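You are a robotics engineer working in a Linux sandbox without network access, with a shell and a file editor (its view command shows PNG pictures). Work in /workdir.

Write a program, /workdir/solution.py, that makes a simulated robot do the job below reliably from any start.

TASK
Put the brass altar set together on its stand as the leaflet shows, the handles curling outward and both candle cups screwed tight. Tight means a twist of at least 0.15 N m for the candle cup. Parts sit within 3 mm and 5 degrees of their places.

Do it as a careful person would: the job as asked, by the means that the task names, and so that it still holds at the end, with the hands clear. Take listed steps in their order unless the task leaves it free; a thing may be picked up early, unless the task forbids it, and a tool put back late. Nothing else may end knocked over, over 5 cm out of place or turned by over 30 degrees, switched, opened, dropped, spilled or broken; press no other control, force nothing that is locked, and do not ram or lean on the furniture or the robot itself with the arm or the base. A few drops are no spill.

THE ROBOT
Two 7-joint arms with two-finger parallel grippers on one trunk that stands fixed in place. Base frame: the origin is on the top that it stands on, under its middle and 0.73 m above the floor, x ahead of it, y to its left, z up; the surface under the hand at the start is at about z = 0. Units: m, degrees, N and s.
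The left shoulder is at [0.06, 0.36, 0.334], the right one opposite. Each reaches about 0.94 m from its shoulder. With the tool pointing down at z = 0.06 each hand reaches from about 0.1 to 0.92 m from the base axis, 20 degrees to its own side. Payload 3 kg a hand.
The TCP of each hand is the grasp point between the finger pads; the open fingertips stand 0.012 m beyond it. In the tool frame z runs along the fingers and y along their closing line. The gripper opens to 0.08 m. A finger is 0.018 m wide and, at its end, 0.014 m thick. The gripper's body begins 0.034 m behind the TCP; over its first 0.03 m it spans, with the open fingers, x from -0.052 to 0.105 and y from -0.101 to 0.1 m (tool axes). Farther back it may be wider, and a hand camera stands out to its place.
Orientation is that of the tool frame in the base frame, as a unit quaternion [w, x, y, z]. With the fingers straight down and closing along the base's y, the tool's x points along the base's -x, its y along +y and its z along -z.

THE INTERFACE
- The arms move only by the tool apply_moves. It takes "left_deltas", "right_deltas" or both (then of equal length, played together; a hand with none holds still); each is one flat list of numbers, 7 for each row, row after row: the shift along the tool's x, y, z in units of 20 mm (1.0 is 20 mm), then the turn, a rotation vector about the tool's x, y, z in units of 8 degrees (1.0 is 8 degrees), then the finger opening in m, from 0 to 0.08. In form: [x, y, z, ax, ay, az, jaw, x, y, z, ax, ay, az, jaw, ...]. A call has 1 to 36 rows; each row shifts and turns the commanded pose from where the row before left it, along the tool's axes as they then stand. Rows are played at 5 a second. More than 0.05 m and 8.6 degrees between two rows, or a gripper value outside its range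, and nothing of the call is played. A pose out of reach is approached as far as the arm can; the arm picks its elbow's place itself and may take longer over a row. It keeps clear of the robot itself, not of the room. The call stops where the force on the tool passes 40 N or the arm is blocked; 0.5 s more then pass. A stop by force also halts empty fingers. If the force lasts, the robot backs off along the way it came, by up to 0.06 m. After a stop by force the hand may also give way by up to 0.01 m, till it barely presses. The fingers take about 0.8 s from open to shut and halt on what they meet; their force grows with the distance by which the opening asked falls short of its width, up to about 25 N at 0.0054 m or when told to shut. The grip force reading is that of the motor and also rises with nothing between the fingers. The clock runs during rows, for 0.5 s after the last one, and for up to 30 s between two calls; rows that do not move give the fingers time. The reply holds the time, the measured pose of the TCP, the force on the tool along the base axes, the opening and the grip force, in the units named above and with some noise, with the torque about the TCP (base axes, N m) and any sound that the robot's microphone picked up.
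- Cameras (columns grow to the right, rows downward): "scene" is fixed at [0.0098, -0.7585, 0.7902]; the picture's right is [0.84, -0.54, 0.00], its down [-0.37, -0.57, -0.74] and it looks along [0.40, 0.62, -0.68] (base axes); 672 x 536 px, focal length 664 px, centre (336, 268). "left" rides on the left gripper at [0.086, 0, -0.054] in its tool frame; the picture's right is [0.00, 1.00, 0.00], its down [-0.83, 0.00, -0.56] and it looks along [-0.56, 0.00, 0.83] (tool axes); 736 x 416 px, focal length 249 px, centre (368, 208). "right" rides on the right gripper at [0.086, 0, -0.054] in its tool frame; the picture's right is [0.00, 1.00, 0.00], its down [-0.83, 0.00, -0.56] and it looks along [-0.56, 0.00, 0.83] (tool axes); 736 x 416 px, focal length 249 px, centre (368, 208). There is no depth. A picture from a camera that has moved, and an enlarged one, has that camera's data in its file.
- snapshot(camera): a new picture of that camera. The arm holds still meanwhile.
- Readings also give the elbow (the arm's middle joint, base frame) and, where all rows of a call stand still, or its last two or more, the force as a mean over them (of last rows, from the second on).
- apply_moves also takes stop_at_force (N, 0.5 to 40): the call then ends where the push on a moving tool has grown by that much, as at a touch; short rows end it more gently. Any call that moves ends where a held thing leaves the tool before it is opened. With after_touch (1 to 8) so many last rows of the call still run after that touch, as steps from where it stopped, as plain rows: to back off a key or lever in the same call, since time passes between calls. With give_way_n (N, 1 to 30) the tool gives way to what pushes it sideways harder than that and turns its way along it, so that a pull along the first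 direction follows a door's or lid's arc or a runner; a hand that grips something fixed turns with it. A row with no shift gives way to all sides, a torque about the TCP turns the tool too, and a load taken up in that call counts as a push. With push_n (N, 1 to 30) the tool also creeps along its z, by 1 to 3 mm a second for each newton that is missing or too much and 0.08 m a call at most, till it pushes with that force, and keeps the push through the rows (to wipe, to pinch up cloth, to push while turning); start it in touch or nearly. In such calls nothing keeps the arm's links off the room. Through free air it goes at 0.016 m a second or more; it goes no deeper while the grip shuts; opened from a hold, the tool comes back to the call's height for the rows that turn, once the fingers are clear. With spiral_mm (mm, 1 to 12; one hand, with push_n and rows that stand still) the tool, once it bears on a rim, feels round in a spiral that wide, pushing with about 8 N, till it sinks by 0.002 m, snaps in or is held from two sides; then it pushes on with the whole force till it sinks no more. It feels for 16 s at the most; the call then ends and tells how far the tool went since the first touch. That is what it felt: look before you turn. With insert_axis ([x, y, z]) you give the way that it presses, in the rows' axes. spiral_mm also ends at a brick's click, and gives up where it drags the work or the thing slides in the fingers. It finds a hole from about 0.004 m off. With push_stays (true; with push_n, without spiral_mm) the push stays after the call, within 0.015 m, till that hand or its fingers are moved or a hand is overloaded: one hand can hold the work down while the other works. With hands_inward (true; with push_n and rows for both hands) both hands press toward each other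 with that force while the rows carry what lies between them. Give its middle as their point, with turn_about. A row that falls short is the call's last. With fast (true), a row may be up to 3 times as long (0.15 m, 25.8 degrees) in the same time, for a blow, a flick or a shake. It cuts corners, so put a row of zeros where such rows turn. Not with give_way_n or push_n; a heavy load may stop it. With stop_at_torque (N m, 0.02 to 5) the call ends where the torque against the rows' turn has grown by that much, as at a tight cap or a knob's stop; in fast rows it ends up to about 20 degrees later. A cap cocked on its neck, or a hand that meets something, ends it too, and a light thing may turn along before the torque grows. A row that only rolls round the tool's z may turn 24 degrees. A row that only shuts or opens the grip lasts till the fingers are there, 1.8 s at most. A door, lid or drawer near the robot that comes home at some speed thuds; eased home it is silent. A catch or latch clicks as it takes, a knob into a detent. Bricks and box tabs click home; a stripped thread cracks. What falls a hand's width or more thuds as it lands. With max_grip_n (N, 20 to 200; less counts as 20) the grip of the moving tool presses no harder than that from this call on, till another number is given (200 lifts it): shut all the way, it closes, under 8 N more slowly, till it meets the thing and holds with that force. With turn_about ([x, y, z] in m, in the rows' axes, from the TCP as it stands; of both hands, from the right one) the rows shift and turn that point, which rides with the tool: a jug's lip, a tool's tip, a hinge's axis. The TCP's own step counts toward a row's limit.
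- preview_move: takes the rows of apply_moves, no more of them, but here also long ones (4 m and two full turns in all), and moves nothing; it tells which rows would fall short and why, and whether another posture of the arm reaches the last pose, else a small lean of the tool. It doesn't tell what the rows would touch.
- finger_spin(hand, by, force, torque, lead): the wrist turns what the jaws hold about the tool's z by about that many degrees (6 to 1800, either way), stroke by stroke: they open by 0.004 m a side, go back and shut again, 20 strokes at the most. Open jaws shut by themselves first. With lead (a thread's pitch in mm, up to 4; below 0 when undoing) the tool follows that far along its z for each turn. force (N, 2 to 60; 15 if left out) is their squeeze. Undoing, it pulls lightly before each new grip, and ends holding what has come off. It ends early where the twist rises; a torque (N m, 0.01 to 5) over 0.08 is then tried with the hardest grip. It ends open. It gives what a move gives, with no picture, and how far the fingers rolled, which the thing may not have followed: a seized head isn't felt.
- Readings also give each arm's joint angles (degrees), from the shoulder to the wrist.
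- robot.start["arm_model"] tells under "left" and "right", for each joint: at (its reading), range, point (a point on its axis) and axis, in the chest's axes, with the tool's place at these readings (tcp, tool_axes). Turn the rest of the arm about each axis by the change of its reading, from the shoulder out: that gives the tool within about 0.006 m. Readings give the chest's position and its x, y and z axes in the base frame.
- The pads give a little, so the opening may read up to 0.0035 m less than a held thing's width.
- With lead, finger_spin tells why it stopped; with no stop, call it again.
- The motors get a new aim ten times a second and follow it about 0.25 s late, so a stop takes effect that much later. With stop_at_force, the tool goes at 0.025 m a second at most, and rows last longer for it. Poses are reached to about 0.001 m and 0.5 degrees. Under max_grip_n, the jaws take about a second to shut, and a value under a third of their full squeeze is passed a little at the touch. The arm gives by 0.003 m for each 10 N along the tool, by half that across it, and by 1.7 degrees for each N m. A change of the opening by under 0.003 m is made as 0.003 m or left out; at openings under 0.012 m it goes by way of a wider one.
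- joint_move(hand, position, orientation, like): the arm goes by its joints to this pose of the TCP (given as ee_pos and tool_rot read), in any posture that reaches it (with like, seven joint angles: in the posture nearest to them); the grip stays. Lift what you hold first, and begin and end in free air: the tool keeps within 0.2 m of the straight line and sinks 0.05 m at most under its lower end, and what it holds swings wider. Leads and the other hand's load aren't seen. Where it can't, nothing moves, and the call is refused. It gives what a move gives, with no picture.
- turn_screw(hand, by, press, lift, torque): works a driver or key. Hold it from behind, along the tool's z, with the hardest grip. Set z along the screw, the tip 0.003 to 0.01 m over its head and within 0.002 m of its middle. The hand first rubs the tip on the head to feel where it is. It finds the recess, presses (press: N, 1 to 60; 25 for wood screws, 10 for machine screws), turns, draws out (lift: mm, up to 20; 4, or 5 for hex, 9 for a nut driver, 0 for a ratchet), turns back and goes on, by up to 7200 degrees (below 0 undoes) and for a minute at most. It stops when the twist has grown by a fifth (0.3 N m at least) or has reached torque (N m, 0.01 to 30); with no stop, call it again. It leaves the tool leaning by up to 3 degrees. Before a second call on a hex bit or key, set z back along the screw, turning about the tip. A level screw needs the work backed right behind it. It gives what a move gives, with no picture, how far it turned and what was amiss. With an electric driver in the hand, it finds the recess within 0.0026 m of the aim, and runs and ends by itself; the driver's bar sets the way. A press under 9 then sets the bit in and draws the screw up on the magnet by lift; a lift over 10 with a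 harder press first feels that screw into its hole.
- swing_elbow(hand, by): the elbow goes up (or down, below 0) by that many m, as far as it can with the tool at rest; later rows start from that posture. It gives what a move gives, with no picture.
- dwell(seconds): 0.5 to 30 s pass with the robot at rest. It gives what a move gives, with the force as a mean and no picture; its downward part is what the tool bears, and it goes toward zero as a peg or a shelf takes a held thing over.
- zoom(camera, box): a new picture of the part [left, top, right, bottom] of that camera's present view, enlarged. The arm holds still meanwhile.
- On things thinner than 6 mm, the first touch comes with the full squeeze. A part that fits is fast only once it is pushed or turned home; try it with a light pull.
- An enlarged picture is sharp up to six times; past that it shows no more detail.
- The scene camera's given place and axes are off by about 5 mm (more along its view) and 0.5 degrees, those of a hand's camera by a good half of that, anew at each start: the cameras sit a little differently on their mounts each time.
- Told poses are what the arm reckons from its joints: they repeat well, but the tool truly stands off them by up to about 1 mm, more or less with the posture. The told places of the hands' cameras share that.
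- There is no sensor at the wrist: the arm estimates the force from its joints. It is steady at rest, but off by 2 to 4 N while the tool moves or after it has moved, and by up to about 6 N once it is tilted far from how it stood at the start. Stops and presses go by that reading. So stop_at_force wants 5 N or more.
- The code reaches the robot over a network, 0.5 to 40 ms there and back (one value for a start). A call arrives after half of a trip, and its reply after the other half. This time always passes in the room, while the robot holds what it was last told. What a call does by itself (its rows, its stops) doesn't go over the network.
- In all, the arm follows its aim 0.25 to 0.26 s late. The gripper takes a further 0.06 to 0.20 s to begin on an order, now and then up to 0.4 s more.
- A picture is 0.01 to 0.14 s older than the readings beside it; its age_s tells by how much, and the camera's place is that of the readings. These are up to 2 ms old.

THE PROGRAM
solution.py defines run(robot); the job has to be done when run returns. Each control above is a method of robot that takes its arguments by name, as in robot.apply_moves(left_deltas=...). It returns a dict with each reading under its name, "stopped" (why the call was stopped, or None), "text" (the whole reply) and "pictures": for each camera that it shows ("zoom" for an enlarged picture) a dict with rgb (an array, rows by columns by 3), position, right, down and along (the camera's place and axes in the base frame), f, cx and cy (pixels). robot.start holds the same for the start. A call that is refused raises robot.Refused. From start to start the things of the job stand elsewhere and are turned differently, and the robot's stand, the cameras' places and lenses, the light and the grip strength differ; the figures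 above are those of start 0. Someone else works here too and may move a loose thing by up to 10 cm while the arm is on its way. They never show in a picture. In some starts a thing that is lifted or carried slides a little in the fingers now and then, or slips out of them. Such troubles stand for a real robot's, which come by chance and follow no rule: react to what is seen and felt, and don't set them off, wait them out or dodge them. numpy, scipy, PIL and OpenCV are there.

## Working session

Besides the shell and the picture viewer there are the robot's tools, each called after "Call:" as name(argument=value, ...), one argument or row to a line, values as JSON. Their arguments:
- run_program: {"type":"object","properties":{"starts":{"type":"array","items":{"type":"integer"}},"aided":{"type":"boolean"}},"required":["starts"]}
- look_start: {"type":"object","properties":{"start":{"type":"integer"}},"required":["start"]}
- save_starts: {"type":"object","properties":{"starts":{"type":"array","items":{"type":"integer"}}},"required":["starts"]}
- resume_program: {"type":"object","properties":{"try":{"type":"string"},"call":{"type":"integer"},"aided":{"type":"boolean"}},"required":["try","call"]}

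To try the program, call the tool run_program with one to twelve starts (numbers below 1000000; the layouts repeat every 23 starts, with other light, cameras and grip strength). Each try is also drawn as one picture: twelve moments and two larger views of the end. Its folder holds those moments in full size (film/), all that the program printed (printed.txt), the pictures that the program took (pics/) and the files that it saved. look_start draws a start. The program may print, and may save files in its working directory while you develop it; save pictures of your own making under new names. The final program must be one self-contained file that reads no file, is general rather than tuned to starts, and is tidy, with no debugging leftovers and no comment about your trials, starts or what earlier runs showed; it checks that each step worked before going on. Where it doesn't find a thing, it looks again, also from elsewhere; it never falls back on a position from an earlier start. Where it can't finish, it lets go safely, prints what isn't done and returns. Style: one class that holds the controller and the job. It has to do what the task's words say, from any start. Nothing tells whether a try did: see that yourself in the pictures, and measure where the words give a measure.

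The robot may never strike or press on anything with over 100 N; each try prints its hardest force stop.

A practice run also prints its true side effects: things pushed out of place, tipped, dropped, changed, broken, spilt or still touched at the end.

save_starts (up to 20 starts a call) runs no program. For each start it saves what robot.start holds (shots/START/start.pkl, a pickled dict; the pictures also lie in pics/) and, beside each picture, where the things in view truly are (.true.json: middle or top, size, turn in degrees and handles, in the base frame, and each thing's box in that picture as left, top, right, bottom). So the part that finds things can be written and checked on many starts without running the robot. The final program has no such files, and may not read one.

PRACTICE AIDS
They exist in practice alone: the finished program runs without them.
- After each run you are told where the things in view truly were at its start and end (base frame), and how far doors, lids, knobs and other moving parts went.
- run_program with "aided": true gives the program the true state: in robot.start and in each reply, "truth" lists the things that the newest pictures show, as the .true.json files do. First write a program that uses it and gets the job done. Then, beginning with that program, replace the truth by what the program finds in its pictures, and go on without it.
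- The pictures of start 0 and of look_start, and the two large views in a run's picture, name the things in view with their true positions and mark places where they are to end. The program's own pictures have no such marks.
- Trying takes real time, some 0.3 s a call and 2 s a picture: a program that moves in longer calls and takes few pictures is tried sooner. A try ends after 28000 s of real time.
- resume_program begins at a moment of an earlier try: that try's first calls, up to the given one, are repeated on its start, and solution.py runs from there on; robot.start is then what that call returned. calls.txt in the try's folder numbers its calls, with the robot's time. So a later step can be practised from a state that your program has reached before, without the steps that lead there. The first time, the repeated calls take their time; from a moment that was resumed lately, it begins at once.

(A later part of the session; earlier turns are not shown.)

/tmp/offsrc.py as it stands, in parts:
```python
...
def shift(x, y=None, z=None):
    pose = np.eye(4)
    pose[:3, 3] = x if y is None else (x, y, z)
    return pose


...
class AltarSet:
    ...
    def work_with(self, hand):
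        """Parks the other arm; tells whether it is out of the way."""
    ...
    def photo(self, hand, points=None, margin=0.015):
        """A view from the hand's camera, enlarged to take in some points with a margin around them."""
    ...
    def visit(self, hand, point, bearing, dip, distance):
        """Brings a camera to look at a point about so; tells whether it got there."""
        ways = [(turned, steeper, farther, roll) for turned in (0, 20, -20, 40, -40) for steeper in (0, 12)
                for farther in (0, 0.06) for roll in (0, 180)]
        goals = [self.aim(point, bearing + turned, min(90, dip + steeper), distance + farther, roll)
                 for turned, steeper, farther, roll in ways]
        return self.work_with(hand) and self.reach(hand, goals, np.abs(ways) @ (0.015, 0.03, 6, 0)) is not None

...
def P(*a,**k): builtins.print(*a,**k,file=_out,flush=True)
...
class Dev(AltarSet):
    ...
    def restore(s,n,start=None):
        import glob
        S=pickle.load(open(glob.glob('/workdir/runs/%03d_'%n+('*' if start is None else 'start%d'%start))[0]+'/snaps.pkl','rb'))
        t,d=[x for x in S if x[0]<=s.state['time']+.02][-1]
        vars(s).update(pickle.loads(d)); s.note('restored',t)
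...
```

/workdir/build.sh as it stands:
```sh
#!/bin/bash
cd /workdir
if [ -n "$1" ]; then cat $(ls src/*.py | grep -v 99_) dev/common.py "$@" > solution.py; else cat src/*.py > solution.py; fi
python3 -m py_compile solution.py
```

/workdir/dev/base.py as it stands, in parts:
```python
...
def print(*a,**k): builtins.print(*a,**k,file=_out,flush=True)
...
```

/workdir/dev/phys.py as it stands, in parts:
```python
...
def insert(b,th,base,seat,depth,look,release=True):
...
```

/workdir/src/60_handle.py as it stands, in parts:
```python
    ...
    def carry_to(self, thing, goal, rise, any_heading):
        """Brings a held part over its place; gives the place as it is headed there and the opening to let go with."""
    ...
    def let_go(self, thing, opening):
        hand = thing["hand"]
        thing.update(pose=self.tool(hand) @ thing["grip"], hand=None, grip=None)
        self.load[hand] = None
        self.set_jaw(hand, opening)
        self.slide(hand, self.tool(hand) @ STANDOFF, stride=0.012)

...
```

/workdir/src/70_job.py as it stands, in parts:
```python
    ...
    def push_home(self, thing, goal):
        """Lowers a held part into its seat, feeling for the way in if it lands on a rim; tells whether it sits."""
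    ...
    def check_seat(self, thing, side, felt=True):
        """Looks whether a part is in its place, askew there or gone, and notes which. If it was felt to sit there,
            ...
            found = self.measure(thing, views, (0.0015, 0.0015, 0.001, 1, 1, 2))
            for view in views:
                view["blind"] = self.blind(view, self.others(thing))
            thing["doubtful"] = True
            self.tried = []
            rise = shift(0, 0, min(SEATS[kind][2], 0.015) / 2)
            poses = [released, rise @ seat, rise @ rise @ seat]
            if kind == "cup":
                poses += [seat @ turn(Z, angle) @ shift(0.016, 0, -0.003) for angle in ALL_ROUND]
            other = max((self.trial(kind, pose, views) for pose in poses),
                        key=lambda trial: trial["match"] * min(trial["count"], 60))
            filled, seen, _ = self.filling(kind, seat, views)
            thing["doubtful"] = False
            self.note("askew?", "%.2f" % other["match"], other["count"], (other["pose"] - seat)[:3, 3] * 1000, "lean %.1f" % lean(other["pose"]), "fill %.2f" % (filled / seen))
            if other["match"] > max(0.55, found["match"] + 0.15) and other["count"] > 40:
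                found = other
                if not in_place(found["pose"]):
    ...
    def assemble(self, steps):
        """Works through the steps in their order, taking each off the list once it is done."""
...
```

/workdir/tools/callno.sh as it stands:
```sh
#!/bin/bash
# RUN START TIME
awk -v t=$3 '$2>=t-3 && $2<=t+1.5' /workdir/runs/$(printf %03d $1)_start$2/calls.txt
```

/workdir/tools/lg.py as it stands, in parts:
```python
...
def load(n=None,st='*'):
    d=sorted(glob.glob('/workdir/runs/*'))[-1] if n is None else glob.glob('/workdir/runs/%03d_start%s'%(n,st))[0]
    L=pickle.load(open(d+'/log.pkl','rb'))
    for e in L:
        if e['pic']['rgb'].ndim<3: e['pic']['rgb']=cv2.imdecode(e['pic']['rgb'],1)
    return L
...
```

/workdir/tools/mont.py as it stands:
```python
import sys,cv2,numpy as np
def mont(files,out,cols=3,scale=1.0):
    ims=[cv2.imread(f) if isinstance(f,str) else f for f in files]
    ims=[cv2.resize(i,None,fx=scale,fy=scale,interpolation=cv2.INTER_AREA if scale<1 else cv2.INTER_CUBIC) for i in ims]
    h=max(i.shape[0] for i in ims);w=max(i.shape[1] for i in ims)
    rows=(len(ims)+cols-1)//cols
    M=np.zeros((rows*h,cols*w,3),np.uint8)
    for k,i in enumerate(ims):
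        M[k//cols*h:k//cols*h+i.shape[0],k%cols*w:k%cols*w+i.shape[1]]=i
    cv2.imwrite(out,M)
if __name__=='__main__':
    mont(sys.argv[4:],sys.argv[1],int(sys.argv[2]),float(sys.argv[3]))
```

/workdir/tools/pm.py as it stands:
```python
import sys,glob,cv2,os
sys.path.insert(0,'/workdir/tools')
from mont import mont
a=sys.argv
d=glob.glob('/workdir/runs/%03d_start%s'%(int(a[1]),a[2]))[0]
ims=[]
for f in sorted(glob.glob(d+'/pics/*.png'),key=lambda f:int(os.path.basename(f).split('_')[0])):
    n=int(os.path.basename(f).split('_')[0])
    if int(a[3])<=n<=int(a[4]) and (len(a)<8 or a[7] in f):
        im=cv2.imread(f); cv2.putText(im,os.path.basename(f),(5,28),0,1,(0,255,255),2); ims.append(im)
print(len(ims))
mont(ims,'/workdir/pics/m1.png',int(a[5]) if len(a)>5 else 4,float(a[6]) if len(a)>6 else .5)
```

```bash
cd /workdir; sed -i 's/shift(0.016, 0, -0.003) for angle in ALL_ROUND\]/shift(0.016, 0, -0.003) for angle in ALL_ROUND[::2]]/' src/70_job.py; cat > dev/e43.py <<'E'
def job(b):
    b.restore(38,105)
    th=b.load['right']
    seat=b.seat('cup',1)
    goal,opening=b.carry_to(th,shift(0.013,0.0105,0)@seat,0.0325,True)
    P('pushed',b.push_home(th,goal))
    b.let_go(th,opening)
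    P('seat',b.check_seat(th,1))
    steps=[('cup',1)]
    b.assemble(steps)
    P('left',steps)
    b.visit('left',b.stand['pose'][:3,3]+.1*Z,0,50,.35); b.photo('left')
    b.work_with('right')
E
./build.sh dev/e43.py; tools/callno.sh 38 105 882
```

```text
665 879.8 s joint_move
666 881.1 s joint_move
667 882.5 s joint_move
668 882.5 s zoom
669 883.5 s apply_moves
```

Call:
resume_program(
  try="runs/038_start105",
  call=667,
  aided=true,
)

```text
start 105: the program ran to its end; ended at 1108 s after 112 calls; force stops 0; side effects: none; picture: runs/039_start105/film.png
truly, at the start (base frame, m): brass censer middle [0.373, 0.369, 0.064], turned 143.0 degrees; censer handle middle [0.45, 0.076, 0.049], turned 90.0 degrees; censer handle middle [0.45, -0.087, 0.049], turned -90.0 degrees; censer lid middle [0.317, -0.382, 0.04], turned 97.0 degrees; candlestick stem middle [0.347, 0.252, 0.045], turned 38.0 degrees; drip pan middle [0.245, 0.271, 0.021], turned 51.0 degrees; red candle middle [0.45, 0.155, 0.05], turned -90.0 degrees; candlestick stem middle [0.471, -0.312, 0.045], turned 48.0 degrees; drip pan middle [0.393, -0.326, 0.021], turned -7.0 degrees; red candle middle [0.45, -0.165, 0.05], turned -90.0 degrees; candle cup middle [0.486, 0.418, 0.026], turned -135.0 degrees; candle cup middle [0.39, -0.492, 0.014], turned 93.0 degrees; altar set leaflet middle [0.64, -0.005, 0.133], turned -90.0 degrees; rosewood stand middle [0.335, -0.005, 0.085], turned -90.0 degrees; felt board middle [0.375, -0.005, 0.014], turned -90.0 degrees
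truly, at the end (base frame, m): brass censer middle [0.335, -0.004, 0.081], turned -90.0 degrees; censer handle middle [0.335, 0.048, 0.13], turned 91.0 degrees; censer handle middle [0.336, -0.056, 0.13], turned -90.0 degrees; censer lid middle [0.334, -0.004, 0.152], turned 160.0 degrees; candlestick stem middle [0.335, 0.117, 0.097], turned 23.0 degrees; drip pan middle [0.336, 0.118, 0.139], turned 12.0 degrees; red candle middle [0.45, 0.155, 0.05], turned -90.0 degrees; candlestick stem middle [0.335, -0.127, 0.097], turned 51.0 degrees; drip pan middle [0.334, -0.127, 0.139], turned 8.0 degrees; red candle middle [0.45, -0.165, 0.05], turned -90.0 degrees; candle cup middle [0.359, 0.06, 0.05], turned 25.0 degrees; candle cup middle [0.335, 0.117, 0.164], turned 160.0 degrees
truly, parts that move: herb spinner crank turns from 0 (shut) to 360 (open) degrees: -0 at the start, -0 to -0 on the way, -0 at the end
```

```bash
cd /workdir; cut -c1-170 runs/039_start105/out.txt
```

```text
[882 1] restored 882.5
[882 2] carry 0.1
[888 11] pressed [ 0.9 -0.4 -1.2] miss [ 0.4 -0.5 -0.2] right [0.353 0.127 0.176] F [1.5, -1.6, -0.9] w 0.0262 q [ 42  44   6  83  31 103  33] stopped in row 7 (right han
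pushed True
[891 14] measure cup 0.00 67 [-0.  0. -0.] 0.0
[904 25] measure cup 0.05 227 [-0.271 -0.193 -0.19 ] 0.0
[904 26] askew? 0.73 245 [ 9.677  9.08  -5.29 ] lean 25.1 fill 0.37
[904 26] seat cup None [ 9.677  9.08  -5.29 ] lean 25.1
seat False
[904 26] ======= cup 1
[917 38] inspect cup [0.351 0.131 0.161] 3 cup 0.84 0.92 [0.346 0.125 0.145] lean 26.4 cup26 552/0.84/0.43 cup93 -619/0.00/0.78 cup90 -619/0.01/0.80
[917 39] gone candle [0.45  0.155 0.05 ] 1.8533109926072995e-06
[934 54] inspect candle [0.45  0.155 0.05 ] 3 candle 0.97 0.73 [0.452 0.154 0.012] lean 0.6 candle1 466/0.97/1.00 candle1 466/0.97/1.00
[945 65] inspect cup [0.351 0.131 0.161] 3 cup 0.89 0.92 [0.346 0.126 0.145] lean 25.3 cup25 601/0.89/0.46 cup90 -845/0.02/0.91 cup90 -879/0.01/0.92
[945 70] plan cup 2 1 0.0 0.0
[953 75] approach cup right 0 open 0.0465 cost 0.0
[954 76] measure cup 0.94 85 [-0.168  0.3    0.049] 0.0
[960 81] at grip None [-0.127  0.564  0.093]
[963 88] lifted right [0.355 0.135 0.232] F [-0.1, -0.6, -2.4] w 0.0259 q [55 26  3 96  5 84 42] 
[963 89] in hand cup 0.86 87 foot [0.11  0.61  0.457] [-0.052  0.004 -0.   ] w 0.0259
[963 89] carry 0.2
[965 92] in hand cup 0.79 80 foot [-0.074  0.003  0.189] [-0.002 -0.    -0.   ] w 0.0259
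[965 92] measure stand 1.00 97 [ 0.514  0.029 -0.03 ] 0.0
[969 100] pressed [-0.2  0.  -0.5] miss [0.  0.4 0.1] right [0.337 0.117 0.181] F [1.6, 0.3, -0.5] w 0.0259 q [ 57  13   3 126  -1  41  46] stopped in row 7 (right hand):
[972 104] measure cup 1.00 57 [-0.665 -0.055 -0.15 ] 0.0
[982 115] measure cup 0.88 220 [-0.048  0.041 -0.522] 0.1
[982 116] askew? 0.86 221 [-0.324 -0.438 -0.512] lean 1.6 fill 0.80
[982 116] seat cup 1 [-0.037  0.075 -0.522] lean 0.1
[988 120] approach cup right 0 open 0.0465 cost 0.0
[989 122] measure cup 0.99 70 [0.01  0.038 0.108] 0.0
[995 126] at grip None [ 0.284 -0.163 -0.358]
[1059 258] spun 1050.0  fingers rolled: 1050.0 strokes: 7 right [0.336 0.117 0.177] F [0.0, -0.1, 0.9] w 0.0408 q [ 51  13   9 126  -3  41 107] 
[1082 306] spun 46.0  fingers rolled: 46.0 strokes: 2 stopped: the twist at the wrist rose to the torque asked for right [0.336 0.117 0.177] F [-0.2, 0.6, 0.1] w 0.0408 q
[1089 313] measure cup 0.75 194 [-0.018 -0.167 -1.667] 0.2
left []
```

```bash
cd /workdir; python3 tools/final.py; cp solution.py final_v2.py; wc -l solution.py; awk 'length>120' solution.py | wc -l; python3 -m pyflakes solution.py 2>&1 | head; diff final_v1.py solution.py | grep -c '^[<>]'
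```

```text
1804 lines
1802 solution.py
0
python3.13: No module named pyflakes
23
```

Call:
run_program(
  starts=[112,113,114,115,116,117,118,119,120,121,122,123],
)

```text
start 112: the program ran to its end; ended at 1029 s after 653 calls; force stops 0; side effects: none; picture: runs/040_start112/film.png
truly, at the start (base frame, m): brass censer middle [0.434, 0.393, 0.064], turned 14.0 degrees; censer handle middle [0.45, 0.177, 0.049], turned 90.0 degrees; censer handle middle [0.45, 0.013, 0.049], turned -90.0 degrees; censer lid middle [0.265, -0.145, 0.04], turned -138.0 degrees; candlestick stem middle [0.305, 0.483, 0.045], turned 175.0 degrees; drip pan middle [0.233, 0.339, 0.021], turned -81.0 degrees; red candle middle [0.45, 0.255, 0.05], turned -90.0 degrees; candlestick stem middle [0.464, -0.324, 0.045], turned -130.0 degrees; drip pan middle [0.434, -0.141, 0.021], turned 155.0 degrees; red candle middle [0.45, -0.065, 0.05], turned -90.0 degrees; candle cup middle [0.557, 0.392, 0.014], turned 76.0 degrees; candle cup middle [0.379, -0.375, 0.014], turned -101.0 degrees; altar set leaflet middle [0.64, 0.095, 0.133], turned -90.0 degrees; felt board middle [0.375, 0.095, 0.014], turned -90.0 degrees; rosewood stand middle [0.335, 0.095, 0.085], turned -90.0 degrees
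truly, at the end (base frame, m): brass censer middle [0.334, 0.096, 0.081], turned -90.0 degrees; censer handle middle [0.334, 0.148, 0.13], turned 90.0 degrees; censer handle middle [0.335, 0.043, 0.13], turned -90.0 degrees; censer lid middle [0.333, 0.095, 0.152], turned -122.0 degrees; candlestick stem middle [0.335, 0.217, 0.097], turned 155.0 degrees; drip pan middle [0.334, 0.218, 0.139], turned -67.0 degrees; red candle middle [0.334, 0.217, 0.201], turned -75.0 degrees; candlestick stem middle [0.335, -0.028, 0.097], turned -128.0 degrees; drip pan middle [0.334, -0.027, 0.139], turned 164.0 degrees; red candle middle [0.335, -0.027, 0.201], turned -75.0 degrees; candle cup middle [0.335, 0.217, 0.164], turned -83.0 degrees; candle cup middle [0.335, -0.027, 0.164], turned 119.0 degrees; herb spinner crank middle [0.503, 0.835, 0.248], turned to -0.0 degrees (shut 0.0, open 360.0); lime middle [0.23, 0.78, 0.111], turned -80.0 degrees; kumquat middle [0.31, 0.78, 0.105], turned -93.0 degrees
truly, parts that move: herb spinner crank turns from 0 (shut) to 360 (open) degrees: -0 at the start, -0 to -0 on the way, -0 at the end
The altar set is assembled.

start 113: the program ran to its end; ended at 3417 s after 2310 calls; force stops 15, the hardest at 58 N; side effects: altar stand tipped; picture: runs/040_start113/film.png
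truly, at the start (base frame, m): brass censer middle [0.628, 0.518, 0.042], turned 111.0 degrees; censer handle middle [0.45, 0.226, 0.049], turned 90.0 degrees; censer handle middle [0.45, 0.063, 0.049], turned -90.0 degrees; censer lid middle [0.326, -0.15, 0.04], turned 167.0 degrees; candlestick stem middle [0.294, 0.353, 0.045], turned -94.0 degrees; drip pan middle [0.25, 0.439, 0.021], turned -120.0 degrees; red candle middle [0.45, 0.305, 0.05], turned -90.0 degrees; candlestick stem middle [0.482, -0.215, 0.045], turned 81.0 degrees; drip pan middle [0.459, -0.293, 0.017], turned 71.0 degrees; red candle middle [0.45, -0.015, 0.05], turned -90.0 degrees; candle cup middle [0.456, 0.603, 0.018], turned 95.0 degrees; candle cup middle [0.39, -0.147, 0.026], turned 88.0 degrees; altar set leaflet middle [0.64, 0.145, 0.133], turned -90.0 degrees; felt board middle [0.375, 0.145, 0.014], turned -90.0 degrees; rosewood stand middle [0.335, 0.145, 0.085], turned -90.0 degrees
truly, at the end (base frame, m): brass censer middle [0.438, -0.067, 0.054], turned -80.0 degrees; censer handle middle [0.505, 0.009, 0.025], turned 141.0 degrees; censer handle middle [0.492, -0.108, 0.03], turned -79.0 degrees; censer lid middle [0.561, -0.023, 0.033], turned 116.0 degrees; candlestick stem middle [0.54, 0.015, 0.075], turned -140.0 degrees; drip pan middle [0.569, -0.016, 0.077], turned -138.0 degrees; red candle middle [0.451, 0.305, 0.05], turned -90.0 degrees; candlestick stem middle [0.36, -0.148, 0.068], turned 43.0 degrees; drip pan middle [0.388, -0.18, 0.07], turned 40.0 degrees; red candle middle [0.49, -0.004, 0.02], turned -146.0 degrees; candle cup middle [0.585, -0.034, 0.078], turned -138.0 degrees; candle cup middle [0.406, -0.2, 0.072], turned 31.0 degrees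; lime middle [0.23, 0.83, 0.111], turned -80.0 degrees; kumquat middle [0.31, 0.83, 0.105], turned -93.0 degrees
Not done: right cup, left candle, right candle

start 114: the program ran to its end; ended at 1087 s after 713 calls; force stops 0; side effects: none; picture: runs/040_start114/film.png
truly, at the start (base frame, m): brass censer middle [0.453, 0.255, 0.064], turned 148.0 degrees; censer handle middle [0.45, 0.077, 0.049], turned 90.0 degrees; censer handle middle [0.45, -0.087, 0.049], turned -90.0 degrees; censer lid middle [0.32, -0.412, 0.04], turned 78.0 degrees; candlestick stem middle [0.321, 0.27, 0.045], turned -14.0 degrees; drip pan middle [0.32, 0.369, 0.021], turned 25.0 degrees; red candle middle [0.45, 0.155, 0.05], turned -90.0 degrees; candlestick stem middle [0.492, -0.378, 0.045], turned -16.0 degrees; drip pan middle [0.452, -0.454, 0.011], turned -78.0 degrees; red candle middle [0.45, -0.165, 0.05], turned -90.0 degrees; candle cup middle [0.45, 0.364, 0.026], turned -157.0 degrees; candle cup middle [0.408, -0.249, 0.026], turned -126.0 degrees; altar set leaflet middle [0.641, -0.001, 0.133], turned -90.0 degrees; felt board middle [0.375, -0.005, 0.014], turned -90.0 degrees; rosewood stand middle [0.335, -0.005, 0.085], turned -90.0 degrees
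truly, at the end (base frame, m): brass censer middle [0.335, -0.005, 0.081], turned -90.0 degrees; censer handle middle [0.335, 0.048, 0.13], turned 90.0 degrees; censer handle middle [0.334, -0.057, 0.13], turned -90.0 degrees; censer lid middle [0.334, -0.005, 0.152], turned 138.0 degrees; candlestick stem middle [0.334, 0.118, 0.097], turned -20.0 degrees; drip pan middle [0.335, 0.117, 0.139], turned 85.0 degrees; red candle middle [0.334, 0.117, 0.201], turned -105.0 degrees; candlestick stem middle [0.334, -0.127, 0.097], turned -30.0 degrees; drip pan middle [0.335, -0.127, 0.139], turned -105.0 degrees; red candle middle [0.335, -0.127, 0.201], turned -90.0 degrees; candle cup middle [0.334, 0.117, 0.164], turned -36.0 degrees; candle cup middle [0.335, -0.127, 0.164], turned -44.0 degrees; lime middle [0.23, 0.68, 0.111], turned -80.0 degrees; kumquat middle [0.31, 0.68, 0.105], turned -93.0 degrees; sponge middle [0.25, 0.77, 0.106]
truly, parts that move: herb spinner crank turns from 0 (shut) to 360 (open) degrees: -0 at the start, -0 to -0 on the way, -0 at the end
The altar set is assembled.

start 115: the program ran to its end; ended at 1408 s after 850 calls; force stops 0; side effects: none; picture: runs/040_start115/film.png
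truly, at the start (base frame, m): brass censer middle [0.631, 0.329, 0.042], turned 97.0 degrees; censer handle middle [0.45, 0.077, 0.049], turned 90.0 degrees; censer handle middle [0.45, -0.086, 0.049], turned -90.0 degrees; censer lid middle [0.284, -0.397, 0.04], turned 67.0 degrees; candlestick stem middle [0.295, 0.49, 0.015], turned 175.0 degrees; drip pan middle [0.255, 0.259, 0.021], turned 28.0 degrees; red candle middle [0.45, 0.155, 0.05], turned -90.0 degrees; candlestick stem middle [0.464, -0.512, 0.015], turned 0.0 degrees; drip pan middle [0.423, -0.371, 0.021], turned -177.0 degrees; red candle middle [0.45, -0.165, 0.05], turned -90.0 degrees; candle cup middle [0.399, 0.235, 0.026], turned 43.0 degrees; candle cup middle [0.503, -0.286, 0.026], turned 39.0 degrees; altar set leaflet middle [0.64, -0.005, 0.133], turned -90.0 degrees; felt board middle [0.375, -0.005, 0.014], turned -90.0 degrees; rosewood stand middle [0.335, -0.005, 0.085], turned -90.0 degrees
truly, at the end (base frame, m): brass censer middle [0.334, -0.004, 0.081], turned -89.0 degrees; censer handle middle [0.333, 0.048, 0.13], turned 91.0 degrees; censer handle middle [0.334, -0.056, 0.13], turned -89.0 degrees; censer lid middle [0.333, -0.004, 0.152], turned 127.0 degrees; candlestick stem middle [0.334, 0.118, 0.097], turned -68.0 degrees; drip pan middle [0.334, 0.117, 0.139], turned -13.0 degrees; red candle middle [0.334, 0.118, 0.201], turned -105.0 degrees; candlestick stem middle [0.334, -0.126, 0.097], turned -157.0 degrees; drip pan middle [0.334, -0.126, 0.139], turned -171.0 degrees; red candle middle [0.334, -0.127, 0.201], turned -90.0 degrees; candle cup middle [0.334, 0.117, 0.164], turned 27.0 degrees; candle cup middle [0.335, -0.127, 0.164], turned -87.0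 degrees; lime middle [0.23, 0.68, 0.111], turned -80.0 degrees; kumquat middle [0.31, 0.68, 0.105], turned -93.0 degrees
truly, parts that move: herb spinner crank turns from 0 (shut) to 360 (open) degrees: -0 at the start, -0 to -0 on the way, -0 at the end
The altar set is assembled.

start 116: the program ran to its end; ended at 1337 s after 903 calls; force stops 0; side effects: none; picture: runs/040_start116/film.png
truly, at the start (base frame, m): brass censer middle [0.618, 0.36, 0.042], turned -113.0 degrees; censer handle middle [0.45, 0.176, 0.049], turned 90.0 degrees; censer handle middle [0.45, 0.013, 0.049], turned -90.0 degrees; censer lid middle [0.31, -0.148, 0.04], turned -54.0 degrees; candlestick stem middle [0.343, 0.299, 0.045], turned 64.0 degrees; drip pan middle [0.291, 0.387, 0.021], turned -136.0 degrees; red candle middle [0.45, 0.255, 0.05], turned -90.0 degrees; candlestick stem middle [0.41, -0.393, 0.015], turned -1.0 degrees; drip pan middle [0.383, -0.24, 0.021], turned -104.0 degrees; red candle middle [0.45, -0.065, 0.05], turned -90.0 degrees; candle cup middle [0.419, 0.4, 0.026], turned 4.0 degrees; candle cup middle [0.438, -0.364, 0.014], turned -152.0 degrees; altar set leaflet middle [0.643, 0.083, 0.133], turned -90.0 degrees; felt board middle [0.375, 0.095, 0.014], turned -90.0 degrees; rosewood stand middle [0.335, 0.095, 0.085], turned -90.0 degrees
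truly, at the end (base frame, m): brass censer middle [0.334, 0.095, 0.081], turned -90.0 degrees; censer handle middle [0.334, 0.148, 0.13], turned 90.0 degrees; censer handle middle [0.334, 0.043, 0.13], turned -90.0 degrees; censer lid middle [0.334, 0.096, 0.152], turned -40.0 degrees; candlestick stem middle [0.335, 0.217, 0.097], turned 82.0 degrees; drip pan middle [0.334, 0.216, 0.139], turned -118.0 degrees; red candle middle [0.334, 0.217, 0.201], turned -75.0 degrees; candlestick stem middle [0.335, -0.027, 0.097], turned -97.0 degrees; drip pan middle [0.335, -0.027, 0.139], turned -90.0 degrees; red candle middle [0.334, -0.027, 0.201], turned -75.0 degrees; candle cup middle [0.335, 0.217, 0.164], turned 47.0 degrees; candle cup middle [0.334, -0.027, 0.164], turned -116.0 degrees
The altar set is assembled.

start 117: the program ran to its end; ended at 1057 s after 664 calls; force stops 0; side effects: none; picture: runs/040_start117/film.png
truly, at the start (base frame, m): brass censer middle [0.47, 0.395, 0.064], turned -90.0 degrees; censer handle middle [0.45, 0.077, 0.049], turned 90.0 degrees; censer handle middle [0.45, -0.087, 0.049], turned -90.0 degrees; censer lid middle [0.324, -0.409, 0.04], turned 94.0 degrees; candlestick stem middle [0.297, 0.39, 0.045], turned 129.0 degrees; drip pan middle [0.25, 0.284, 0.021], turned 105.0 degrees; red candle middle [0.45, 0.155, 0.05], turned -90.0 degrees; candlestick stem middle [0.483, -0.232, 0.045], turned -15.0 degrees; drip pan middle [0.407, -0.402, 0.021], turned 98.0 degrees; red candle middle [0.45, -0.165, 0.05], turned -90.0 degrees; candle cup middle [0.387, 0.412, 0.026], turned -170.0 degrees; candle cup middle [0.39, -0.254, 0.026], turned 43.0 degrees; altar set leaflet middle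 [0.64, -0.005, 0.133], turned -90.0 degrees; rosewood stand middle [0.335, -0.005, 0.085], turned -90.0 degrees; felt board middle [0.375, -0.005, 0.014], turned -90.0 degrees
truly, at the end (base frame, m): brass censer middle [0.333, -0.005, 0.081], turned -90.0 degrees; censer handle middle [0.333, 0.047, 0.13], turned 90.0 degrees; censer handle middle [0.333, -0.057, 0.13], turned -90.0 degrees; censer lid middle [0.332, -0.005, 0.152], turned 153.0 degrees; candlestick stem middle [0.334, 0.117, 0.097], turned 160.0 degrees; drip pan middle [0.334, 0.117, 0.139], turned 61.0 degrees; red candle middle [0.334, 0.116, 0.201], turned -104.0 degrees; candlestick stem middle [0.334, -0.127, 0.097], turned -75.0 degrees; drip pan middle [0.334, -0.127, 0.139], turned 144.0 degrees; red candle middle [0.335, -0.128, 0.201], turned -89.0 degrees; candle cup middle [0.334, 0.117, 0.164], turned -60.0 degrees; candle cup middle [0.334, -0.127, 0.164], turned -28.0 degrees
truly, parts that move: herb spinner crank turns from 0 (shut) to 360 (open) degrees: -0 at the start, -0 to -0 on the way, -0 at the end
The altar set is assembled.

start 118: the program ran to its end; ended at 1060 s after 701 calls; force stops 0; side effects: none; picture: runs/040_start118/film.png
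truly, at the start (base frame, m): brass censer middle [0.374, 0.522, 0.064], turned -158.0 degrees; censer handle middle [0.4, 0.226, 0.049], turned 90.0 degrees; censer handle middle [0.4, 0.063, 0.049], turned -90.0 degrees; candlestick stem middle [0.216, 0.373, 0.045], turned -78.0 degrees; drip pan middle [0.242, 0.509, 0.021], turned -84.0 degrees; red candle middle [0.4, 0.305, 0.05], turned -90.0 degrees; candlestick stem middle [0.403, -0.251, 0.045], turned 43.0 degrees; drip pan middle [0.426, -0.13, 0.021], turned -80.0 degrees; red candle middle [0.4, -0.015, 0.05], turned -90.0 degrees; candle cup middle [0.344, 0.4, 0.026], turned -49.0 degrees; candle cup middle [0.454, -0.191, 0.026], turned -24.0 degrees; altar set leaflet middle [0.592, 0.127, 0.133], turned -90.0 degrees; felt board middle [0.325, 0.145, 0.014], turned -90.0 degrees; rosewood stand middle [0.285, 0.145, 0.085], turned -90.0 degrees; herb spinner crank middle [0.453, 0.885, 0.248], turned to -0.0 degrees (shut 0.0, open 360.0)
truly, at the end (base frame, m): brass censer middle [0.285, 0.144, 0.081], turned -90.0 degrees; censer handle middle [0.285, 0.196, 0.13], turned 90.0 degrees; censer handle middle [0.285, 0.091, 0.13], turned -90.0 degrees; censer lid middle [0.284, 0.144, 0.152], turned 71.0 degrees; candlestick stem middle [0.286, 0.266, 0.097], turned -81.0 degrees; drip pan middle [0.285, 0.266, 0.139], turned -70.0 degrees; red candle middle [0.285, 0.267, 0.201], turned -105.0 degrees; candlestick stem middle [0.285, 0.023, 0.097], turned -157.0 degrees; drip pan middle [0.284, 0.023, 0.139], turned -65.0 degrees; red candle middle [0.284, 0.022, 0.201], turned -75.0 degrees; candle cup middle [0.285, 0.267, 0.164], turned 9.0 degrees; candle cup middle [0.285, 0.023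, 0.164], turned -93.0 degrees
truly, parts that move: herb spinner crank turns from 0 (shut) to 360 (open) degrees: -0 at the start, -0 to -0 on the way, -0 at the end
The altar set is assembled.

start 119: the program ran to its end; ended at 1070 s after 706 calls; force stops 0; side effects: none; picture: runs/040_start119/film.png
truly, at the start (base frame, m): brass censer middle [0.475, 0.351, 0.064], turned 122.0 degrees; censer handle middle [0.45, 0.077, 0.049], turned 90.0 degrees; censer handle middle [0.45, -0.087, 0.049], turned -90.0 degrees; censer lid middle [0.327, -0.373, 0.04], turned -134.0 degrees; candlestick stem middle [0.234, -0.011, 0.045], turned -174.0 degrees; drip pan middle [0.325, 0.382, 0.021], turned -176.0 degrees; red candle middle [0.45, 0.155, 0.05], turned -90.0 degrees; candlestick stem middle [0.506, -0.353, 0.045], turned -87.0 degrees; drip pan middle [0.432, -0.387, 0.021], turned -96.0 degrees; red candle middle [0.45, -0.165, 0.05], turned -90.0 degrees; candle cup middle [0.379, 0.255, 0.026], turned -109.0 degrees; candle cup middle [0.396, -0.229, 0.026], turned 61.0 degrees; altar set leaflet middle [0.64, -0.005, 0.133], turned -90.0 degrees; felt board middle [0.375, -0.005, 0.014], turned -90.0 degrees; rosewood stand middle [0.335, -0.005, 0.085], turned -90.0 degrees
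truly, at the end (base frame, m): brass censer middle [0.336, -0.004, 0.081], turned -90.0 degrees; censer handle middle [0.336, 0.048, 0.13], turned 90.0 degrees; censer handle middle [0.336, -0.057, 0.13], turned -90.0 degrees; censer lid middle [0.335, -0.005, 0.152], turned -74.0 degrees; candlestick stem middle [0.336, 0.118, 0.097], turned -174.0 degrees; drip pan middle [0.336, 0.117, 0.139], turned -111.0 degrees; red candle middle [0.336, 0.117, 0.201], turned -106.0 degrees; candlestick stem middle [0.335, -0.128, 0.097], turned -94.0 degrees; drip pan middle [0.336, -0.127, 0.139], turned -52.0 degrees; red candle middle [0.335, -0.127, 0.201], turned -90.0 degrees; candle cup middle [0.336, 0.117, 0.164], turned 1.0 degrees; candle cup middle [0.335, -0.127, 0.164], turned -29.0 degrees
truly, parts that move: herb spinner crank turns from 0 (shut) to 360 (open) degrees: -0 at the start, -0 to -0 on the way, -0 at the end
The altar set is assembled.

start 120: the program ran to its end; ended at 1089 s after 710 calls; force stops 0; side effects: none; picture: runs/040_start120/film.png
truly, at the start (base frame, m): brass censer middle [0.672, 0.337, 0.042], turned 70.0 degrees; censer handle middle [0.45, 0.127, 0.049], turned 90.0 degrees; censer handle middle [0.45, -0.037, 0.049], turned -90.0 degrees; censer lid middle [0.343, -0.175, 0.04], turned -24.0 degrees; candlestick stem middle [0.349, 0.293, 0.045], turned -136.0 degrees; drip pan middle [0.285, 0.423, 0.021], turned -140.0 degrees; red candle middle [0.45, 0.205, 0.05], turned -90.0 degrees; candlestick stem middle [0.483, -0.184, 0.045], turned 123.0 degrees; drip pan middle [0.403, -0.314, 0.021], turned 123.0 degrees; red candle middle [0.45, -0.115, 0.05], turned -90.0 degrees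; candle cup middle [0.464, 0.458, 0.026], turned 68.0 degrees; candle cup middle [0.484, -0.346, 0.026], turned -85.0 degrees; altar set leaflet middle [0.64, 0.045, 0.133], turned -90.0 degrees; rosewood stand middle [0.335, 0.045, 0.085], turned -90.0 degrees; felt board middle [0.375, 0.045, 0.014], turned -90.0 degrees
truly, at the end (base frame, m): brass censer middle [0.333, 0.044, 0.081], turned -90.0 degrees; censer handle middle [0.333, 0.096, 0.13], turned 90.0 degrees; censer handle middle [0.333, -0.008, 0.13], turned -90.0 degrees; censer lid middle [0.333, 0.044, 0.152], turned -10.0 degrees; candlestick stem middle [0.334, 0.166, 0.097], turned -104.0 degrees; drip pan middle [0.334, 0.167, 0.139], turned -135.0 degrees; red candle middle [0.335, 0.167, 0.201], turned -105.0 degrees; candlestick stem middle [0.334, -0.076, 0.097], turned 97.0 degrees; drip pan middle [0.334, -0.078, 0.139], turned 124.0 degrees; red candle middle [0.334, -0.077, 0.201], turned -90.0 degrees; candle cup middle [0.334, 0.167, 0.164], turned -43.0 degrees; candle cup middle [0.334, -0.077, 0.164], turned 8.0 degrees
The altar set is assembled.

start 121: the program ran to its end; ended at 1217 s after 779 calls; force stops 0; side effects: none; picture: runs/040_start121/film.png
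truly, at the start (base frame, m): brass censer middle [0.473, 0.27, 0.064], turned -90.0 degrees; censer handle middle [0.45, 0.077, 0.049], turned 90.0 degrees; censer handle middle [0.45, -0.087, 0.049], turned -90.0 degrees; censer lid middle [0.327, -0.407, 0.04], turned -41.0 degrees; candlestick stem middle [0.241, -0.106, 0.045], turned -76.0 degrees; drip pan middle [0.321, 0.37, 0.021], turned 39.0 degrees; red candle middle [0.45, 0.155, 0.05], turned -90.0 degrees; candlestick stem middle [0.481, -0.429, 0.045], turned 40.0 degrees; drip pan middle [0.501, -0.337, 0.022], turned -23.0 degrees; red candle middle [0.45, -0.165, 0.05], turned -90.0 degrees; candle cup middle [0.399, 0.258, 0.026], turned -32.0 degrees; candle cup middle [0.511, -0.266, 0.026], turned -80.0 degrees; altar set leaflet middle [0.64, -0.005, 0.133], turned -90.0 degrees; felt board middle [0.375, -0.005, 0.014], turned -90.0 degrees; rosewood stand middle [0.335, -0.005, 0.085], turned -90.0 degrees
truly, at the end (base frame, m): brass censer middle [0.334, -0.005, 0.081], turned -90.0 degrees; censer handle middle [0.334, 0.047, 0.13], turned 90.0 degrees; censer handle middle [0.334, -0.057, 0.13], turned -90.0 degrees; censer lid middle [0.334, -0.005, 0.152], turned 24.0 degrees; candlestick stem middle [0.334, 0.116, 0.097], turned -52.0 degrees; drip pan middle [0.334, 0.116, 0.139], turned 106.0 degrees; red candle middle [0.335, 0.117, 0.201], turned -105.0 degrees; candlestick stem middle [0.334, -0.127, 0.097], turned 60.0 degrees; drip pan middle [0.335, -0.126, 0.139], turned 0.0 degrees; red candle middle [0.335, -0.127, 0.201], turned -89.0 degrees; candle cup middle [0.335, 0.117, 0.164], turned 33.0 degrees; candle cup middle [0.334, -0.127, 0.164], turned 15.0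 degrees; herb spinner crank middle [0.503, 0.735, 0.248], turned to -0.0 degrees (shut 0.0, open 360.0); lime middle [0.23, 0.68, 0.111], turned -80.0 degrees; kumquat middle [0.31, 0.68, 0.105], turned -93.0 degrees; sponge middle [0.25, 0.77, 0.106]
truly, parts that move: herb spinner crank turns from 0 (shut) to 360 (open) degrees: -0 at the start, -0 to -0 on the way, -0 at the end
The altar set is assembled.

start 122: the program ran to its end; ended at 1104 s after 694 calls; force stops 0; side effects: none; picture: runs/040_start122/film.png
truly, at the start (base frame, m): brass censer middle [0.44, 0.338, 0.064], turned 93.0 degrees; censer handle middle [0.45, 0.176, 0.049], turned 90.0 degrees; censer handle middle [0.45, 0.013, 0.049], turned -90.0 degrees; censer lid middle [0.279, -0.126, 0.04], turned -147.0 degrees; candlestick stem middle [0.233, 0.382, 0.045], turned -73.0 degrees; drip pan middle [0.326, 0.481, 0.021], turned -13.0 degrees; red candle middle [0.45, 0.255, 0.05], turned -90.0 degrees; candlestick stem middle [0.623, -0.152, 0.015], turned 86.0 degrees; drip pan middle [0.505, -0.294, 0.022], turned 22.0 degrees; red candle middle [0.45, -0.065, 0.05], turned -90.0 degrees; candle cup middle [0.432, 0.478, 0.026], turned 7.0 degrees; candle cup middle [0.432, -0.199, 0.026], turned -11.0 degrees; altar set leaflet middle [0.643, 0.09, 0.133], turned -91.0 degrees; felt board middle [0.375, 0.095, 0.014], turned -90.0 degrees; rosewood stand middle [0.335, 0.095, 0.085], turned -90.0 degrees
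truly, at the end (base frame, m): brass censer middle [0.335, 0.096, 0.081], turned -90.0 degrees; censer handle middle [0.336, 0.043, 0.13], turned -90.0 degrees; censer lid middle [0.335, 0.096, 0.152], turned -132.0 degrees; candlestick stem middle [0.335, -0.026, 0.097], turned -113.0 degrees; drip pan middle [0.335, -0.028, 0.139], turned 54.0 degrees; red candle middle [0.336, -0.027, 0.201], turned -75.0 degrees; candle cup middle [0.335, 0.217, 0.164], turned 17.0 degrees; candle cup middle [0.335, -0.027, 0.164], turned -81.0 degrees
truly, parts that move: herb spinner crank turns from 0 (shut) to 360 (open) degrees: -0 at the start, -0 to -0 on the way, -0 at the end
The altar set is assembled.

start 123: the program ran to its end; ended at 1106 s after 733 calls; force stops 0; side effects: none; picture: runs/040_start123/film.png
truly, at the start (base frame, m): brass censer middle [0.369, 0.686, 0.042], turned 140.0 degrees; censer handle middle [0.4, 0.226, 0.049], turned 90.0 degrees; censer handle middle [0.4, 0.063, 0.049], turned -90.0 degrees; candlestick stem middle [0.188, 0.461, 0.045], turned 78.0 degrees; drip pan middle [0.222, 0.376, 0.021], turned -89.0 degrees; red candle middle [0.4, 0.305, 0.05], turned -90.0 degrees; candlestick stem middle [0.317, -0.157, 0.045], turned -141.0 degrees; drip pan middle [0.455, -0.226, 0.022], turned 54.0 degrees; red candle middle [0.4, -0.015, 0.05], turned -90.0 degrees; candle cup middle [0.415, 0.521, 0.026], turned -85.0 degrees; candle cup middle [0.365, -0.256, 0.026], turned 18.0 degrees; altar set leaflet middle [0.593, 0.115, 0.133], turned -90.0 degrees; rosewood stand middle [0.285, 0.145, 0.085], turned -90.0 degrees; felt board middle [0.325, 0.145, 0.014], turned -90.0 degrees; herb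 spinner crank middle [0.453, 0.885, 0.248], turned to -0.0 degrees (shut 0.0, open 360.0); kumquat middle [0.26, 0.83, 0.105], turned -93.0 degrees
truly, at the end (base frame, m): brass censer middle [0.285, 0.144, 0.081], turned -91.0 degrees; censer handle middle [0.286, 0.197, 0.13], turned 89.0 degrees; censer handle middle [0.284, 0.092, 0.13], turned -91.0 degrees; censer lid middle [0.284, 0.145, 0.152], turned 155.0 degrees; candlestick stem middle [0.286, 0.266, 0.097], turned 77.0 degrees; drip pan middle [0.286, 0.267, 0.139], turned -89.0 degrees; red candle middle [0.286, 0.267, 0.201], turned -105.0 degrees; candlestick stem middle [0.286, 0.024, 0.097], turned -142.0 degrees; drip pan middle [0.285, 0.023, 0.139], turned 17.0 degrees; red candle middle [0.285, 0.023, 0.201], turned -82.0 degrees; candle cup middle [0.286, 0.267, 0.164], turned -4.0 degrees; candle cup middle [0.285, 0.023, 0.164], turned -93.0 degrees; herb spinner crank middle [0.453, 0.885, 0.248], turned to -0.0 degrees (shut 0.0, open 360.0); kumquat middle [0.26, 0.83, 0.105], turned -93.0 degrees
truly, parts that move: herb spinner crank turns from 0 (shut) to 360 (open) degrees: -0 at the start, -0 to -0 on the way, -0 at the end
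The altar set is assembled.
```

```bash
cd /workdir; python3 - <<'E'
import cv2,glob,sys
sys.path.insert(0,'tools')
from mont import mont
a=cv2.imread('runs/040_start113/film.png'); b=cv2.imread('runs/040_start122/film.png')
import numpy as np
cv2.imwrite('pics/m1.png',np.vstack([a[:600],np.hstack([a[600:,:640],b[600:,:640]])]))
E
grep -n "finger_spin" runs/040_start113/calls.txt | tr '\n' ';'
```

```text
813:813 1254.7 s finger_spin;814:814 1279.6 s finger_spin;
```

View /workdir/pics/m1.png

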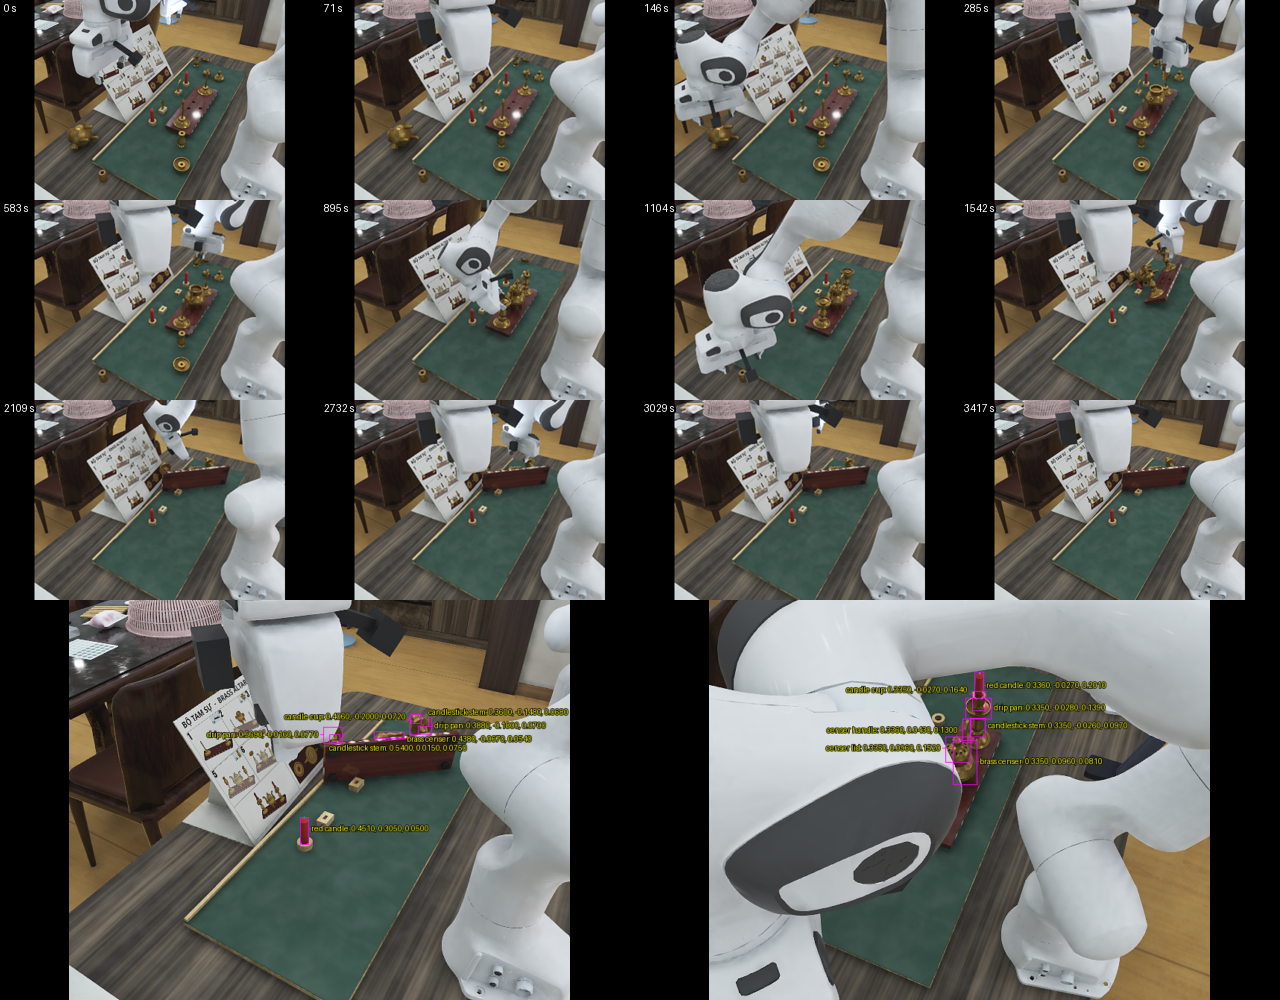

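```bash
cd /workdir; sed -n '815,1010p' runs/040_start113/calls.txt | awk '{s=$4; sub("apply_moves","M",s); sub("joint_move","J",s); sub("snapshot","S",s); sub("zoom","Z",s); if (s=="Z"||s=="S") printf "%s%s@%d ",s,$1,$2; else printf "%s ",s}'; echo; python3 - <<'E'
import glob,os
fs=sorted(glob.glob('/workdir/runs/040_start113/pics/*.png'),key=lambda f:int(os.path.basename(f).split('_')[0]))[3:]
calls=[l.split() for l in open('/workdir/runs/040_start113/calls.txt') if l.split()[3] in('zoom','snapshot')]
print(len(fs),len(calls))
print([(c[0],os.path.basename(f)) for c,f in zip(calls,fs) if 815<int(c[0])<1010][::8])
E
```

```text
M M J J Z819@1285 J Z821@1288 J J Z824@1293 J J Z827@1296 J J Z830@1299 S831@1299 M J J M Z836@1305 S837@1305 M M M M M M Z844@1314 J J J S848@1320 J J Z851@1324 J Z853@1326 J J Z856@1332 J J J J S861@1341 M M M M M M M M M J Z872@1356 J S874@1359 J J Z877@1364 J Z879@1366 J J Z882@1371 J J J J S887@1380 M M M M M M M M J Z897@1392 J S899@1394 J J Z902@1398 J Z904@1400 J J Z907@1406 J J Z910@1409 M M M M J Z916@1417 J J Z919@1420 J J Z922@1423 S923@1423 M J J M Z928@1430 S929@1430 M M M M M M Z936@1439 J J J S940@1445 J J Z943@1450 J Z945@1451 J J Z948@1456 J J J S952@1464 M M M M M M M M M J Z963@1479 J S965@1481 J J Z968@1485 J Z970@1487 J J Z973@1492 J J J S977@1500 M M M M M M M M M J J Z989@1517 S990@1517 J M M M J J J Z998@1528 J J J J J Z1004@1534 J J J Z1008@1542 J J 
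645 645
[('819', '877_zoom.png'), ('844', '902_zoom.png'), ('877', '936_zoom.png'), ('907', '967_zoom.png'), ('936', '996_zoom.png'), ('968', '1029_zoom.png'), ('1008', '1070_zoom.png')]
```

```bash
cd /workdir; python3 tools/pm.py 40 113 875 1080 7 0.34; ls runs/040_start122/pics/*.png | sort -t/ -k4 -n | tail -4; python3 - <<'E'
import glob,os,sys,cv2
sys.path.insert(0,'/workdir/tools')
from mont import mont
fs=sorted(glob.glob('/workdir/runs/040_start122/pics/*.png'),key=lambda f:int(os.path.basename(f).split('_')[0]))
mont(fs[-8:],'/workdir/pics/m2.png',4,.42)
E
```

```text
52
runs/040_start122/pics/741_zoom.png
runs/040_start122/pics/742_zoom.png
runs/040_start122/pics/743_zoom.png
runs/040_start122/pics/744_zoom.png
```

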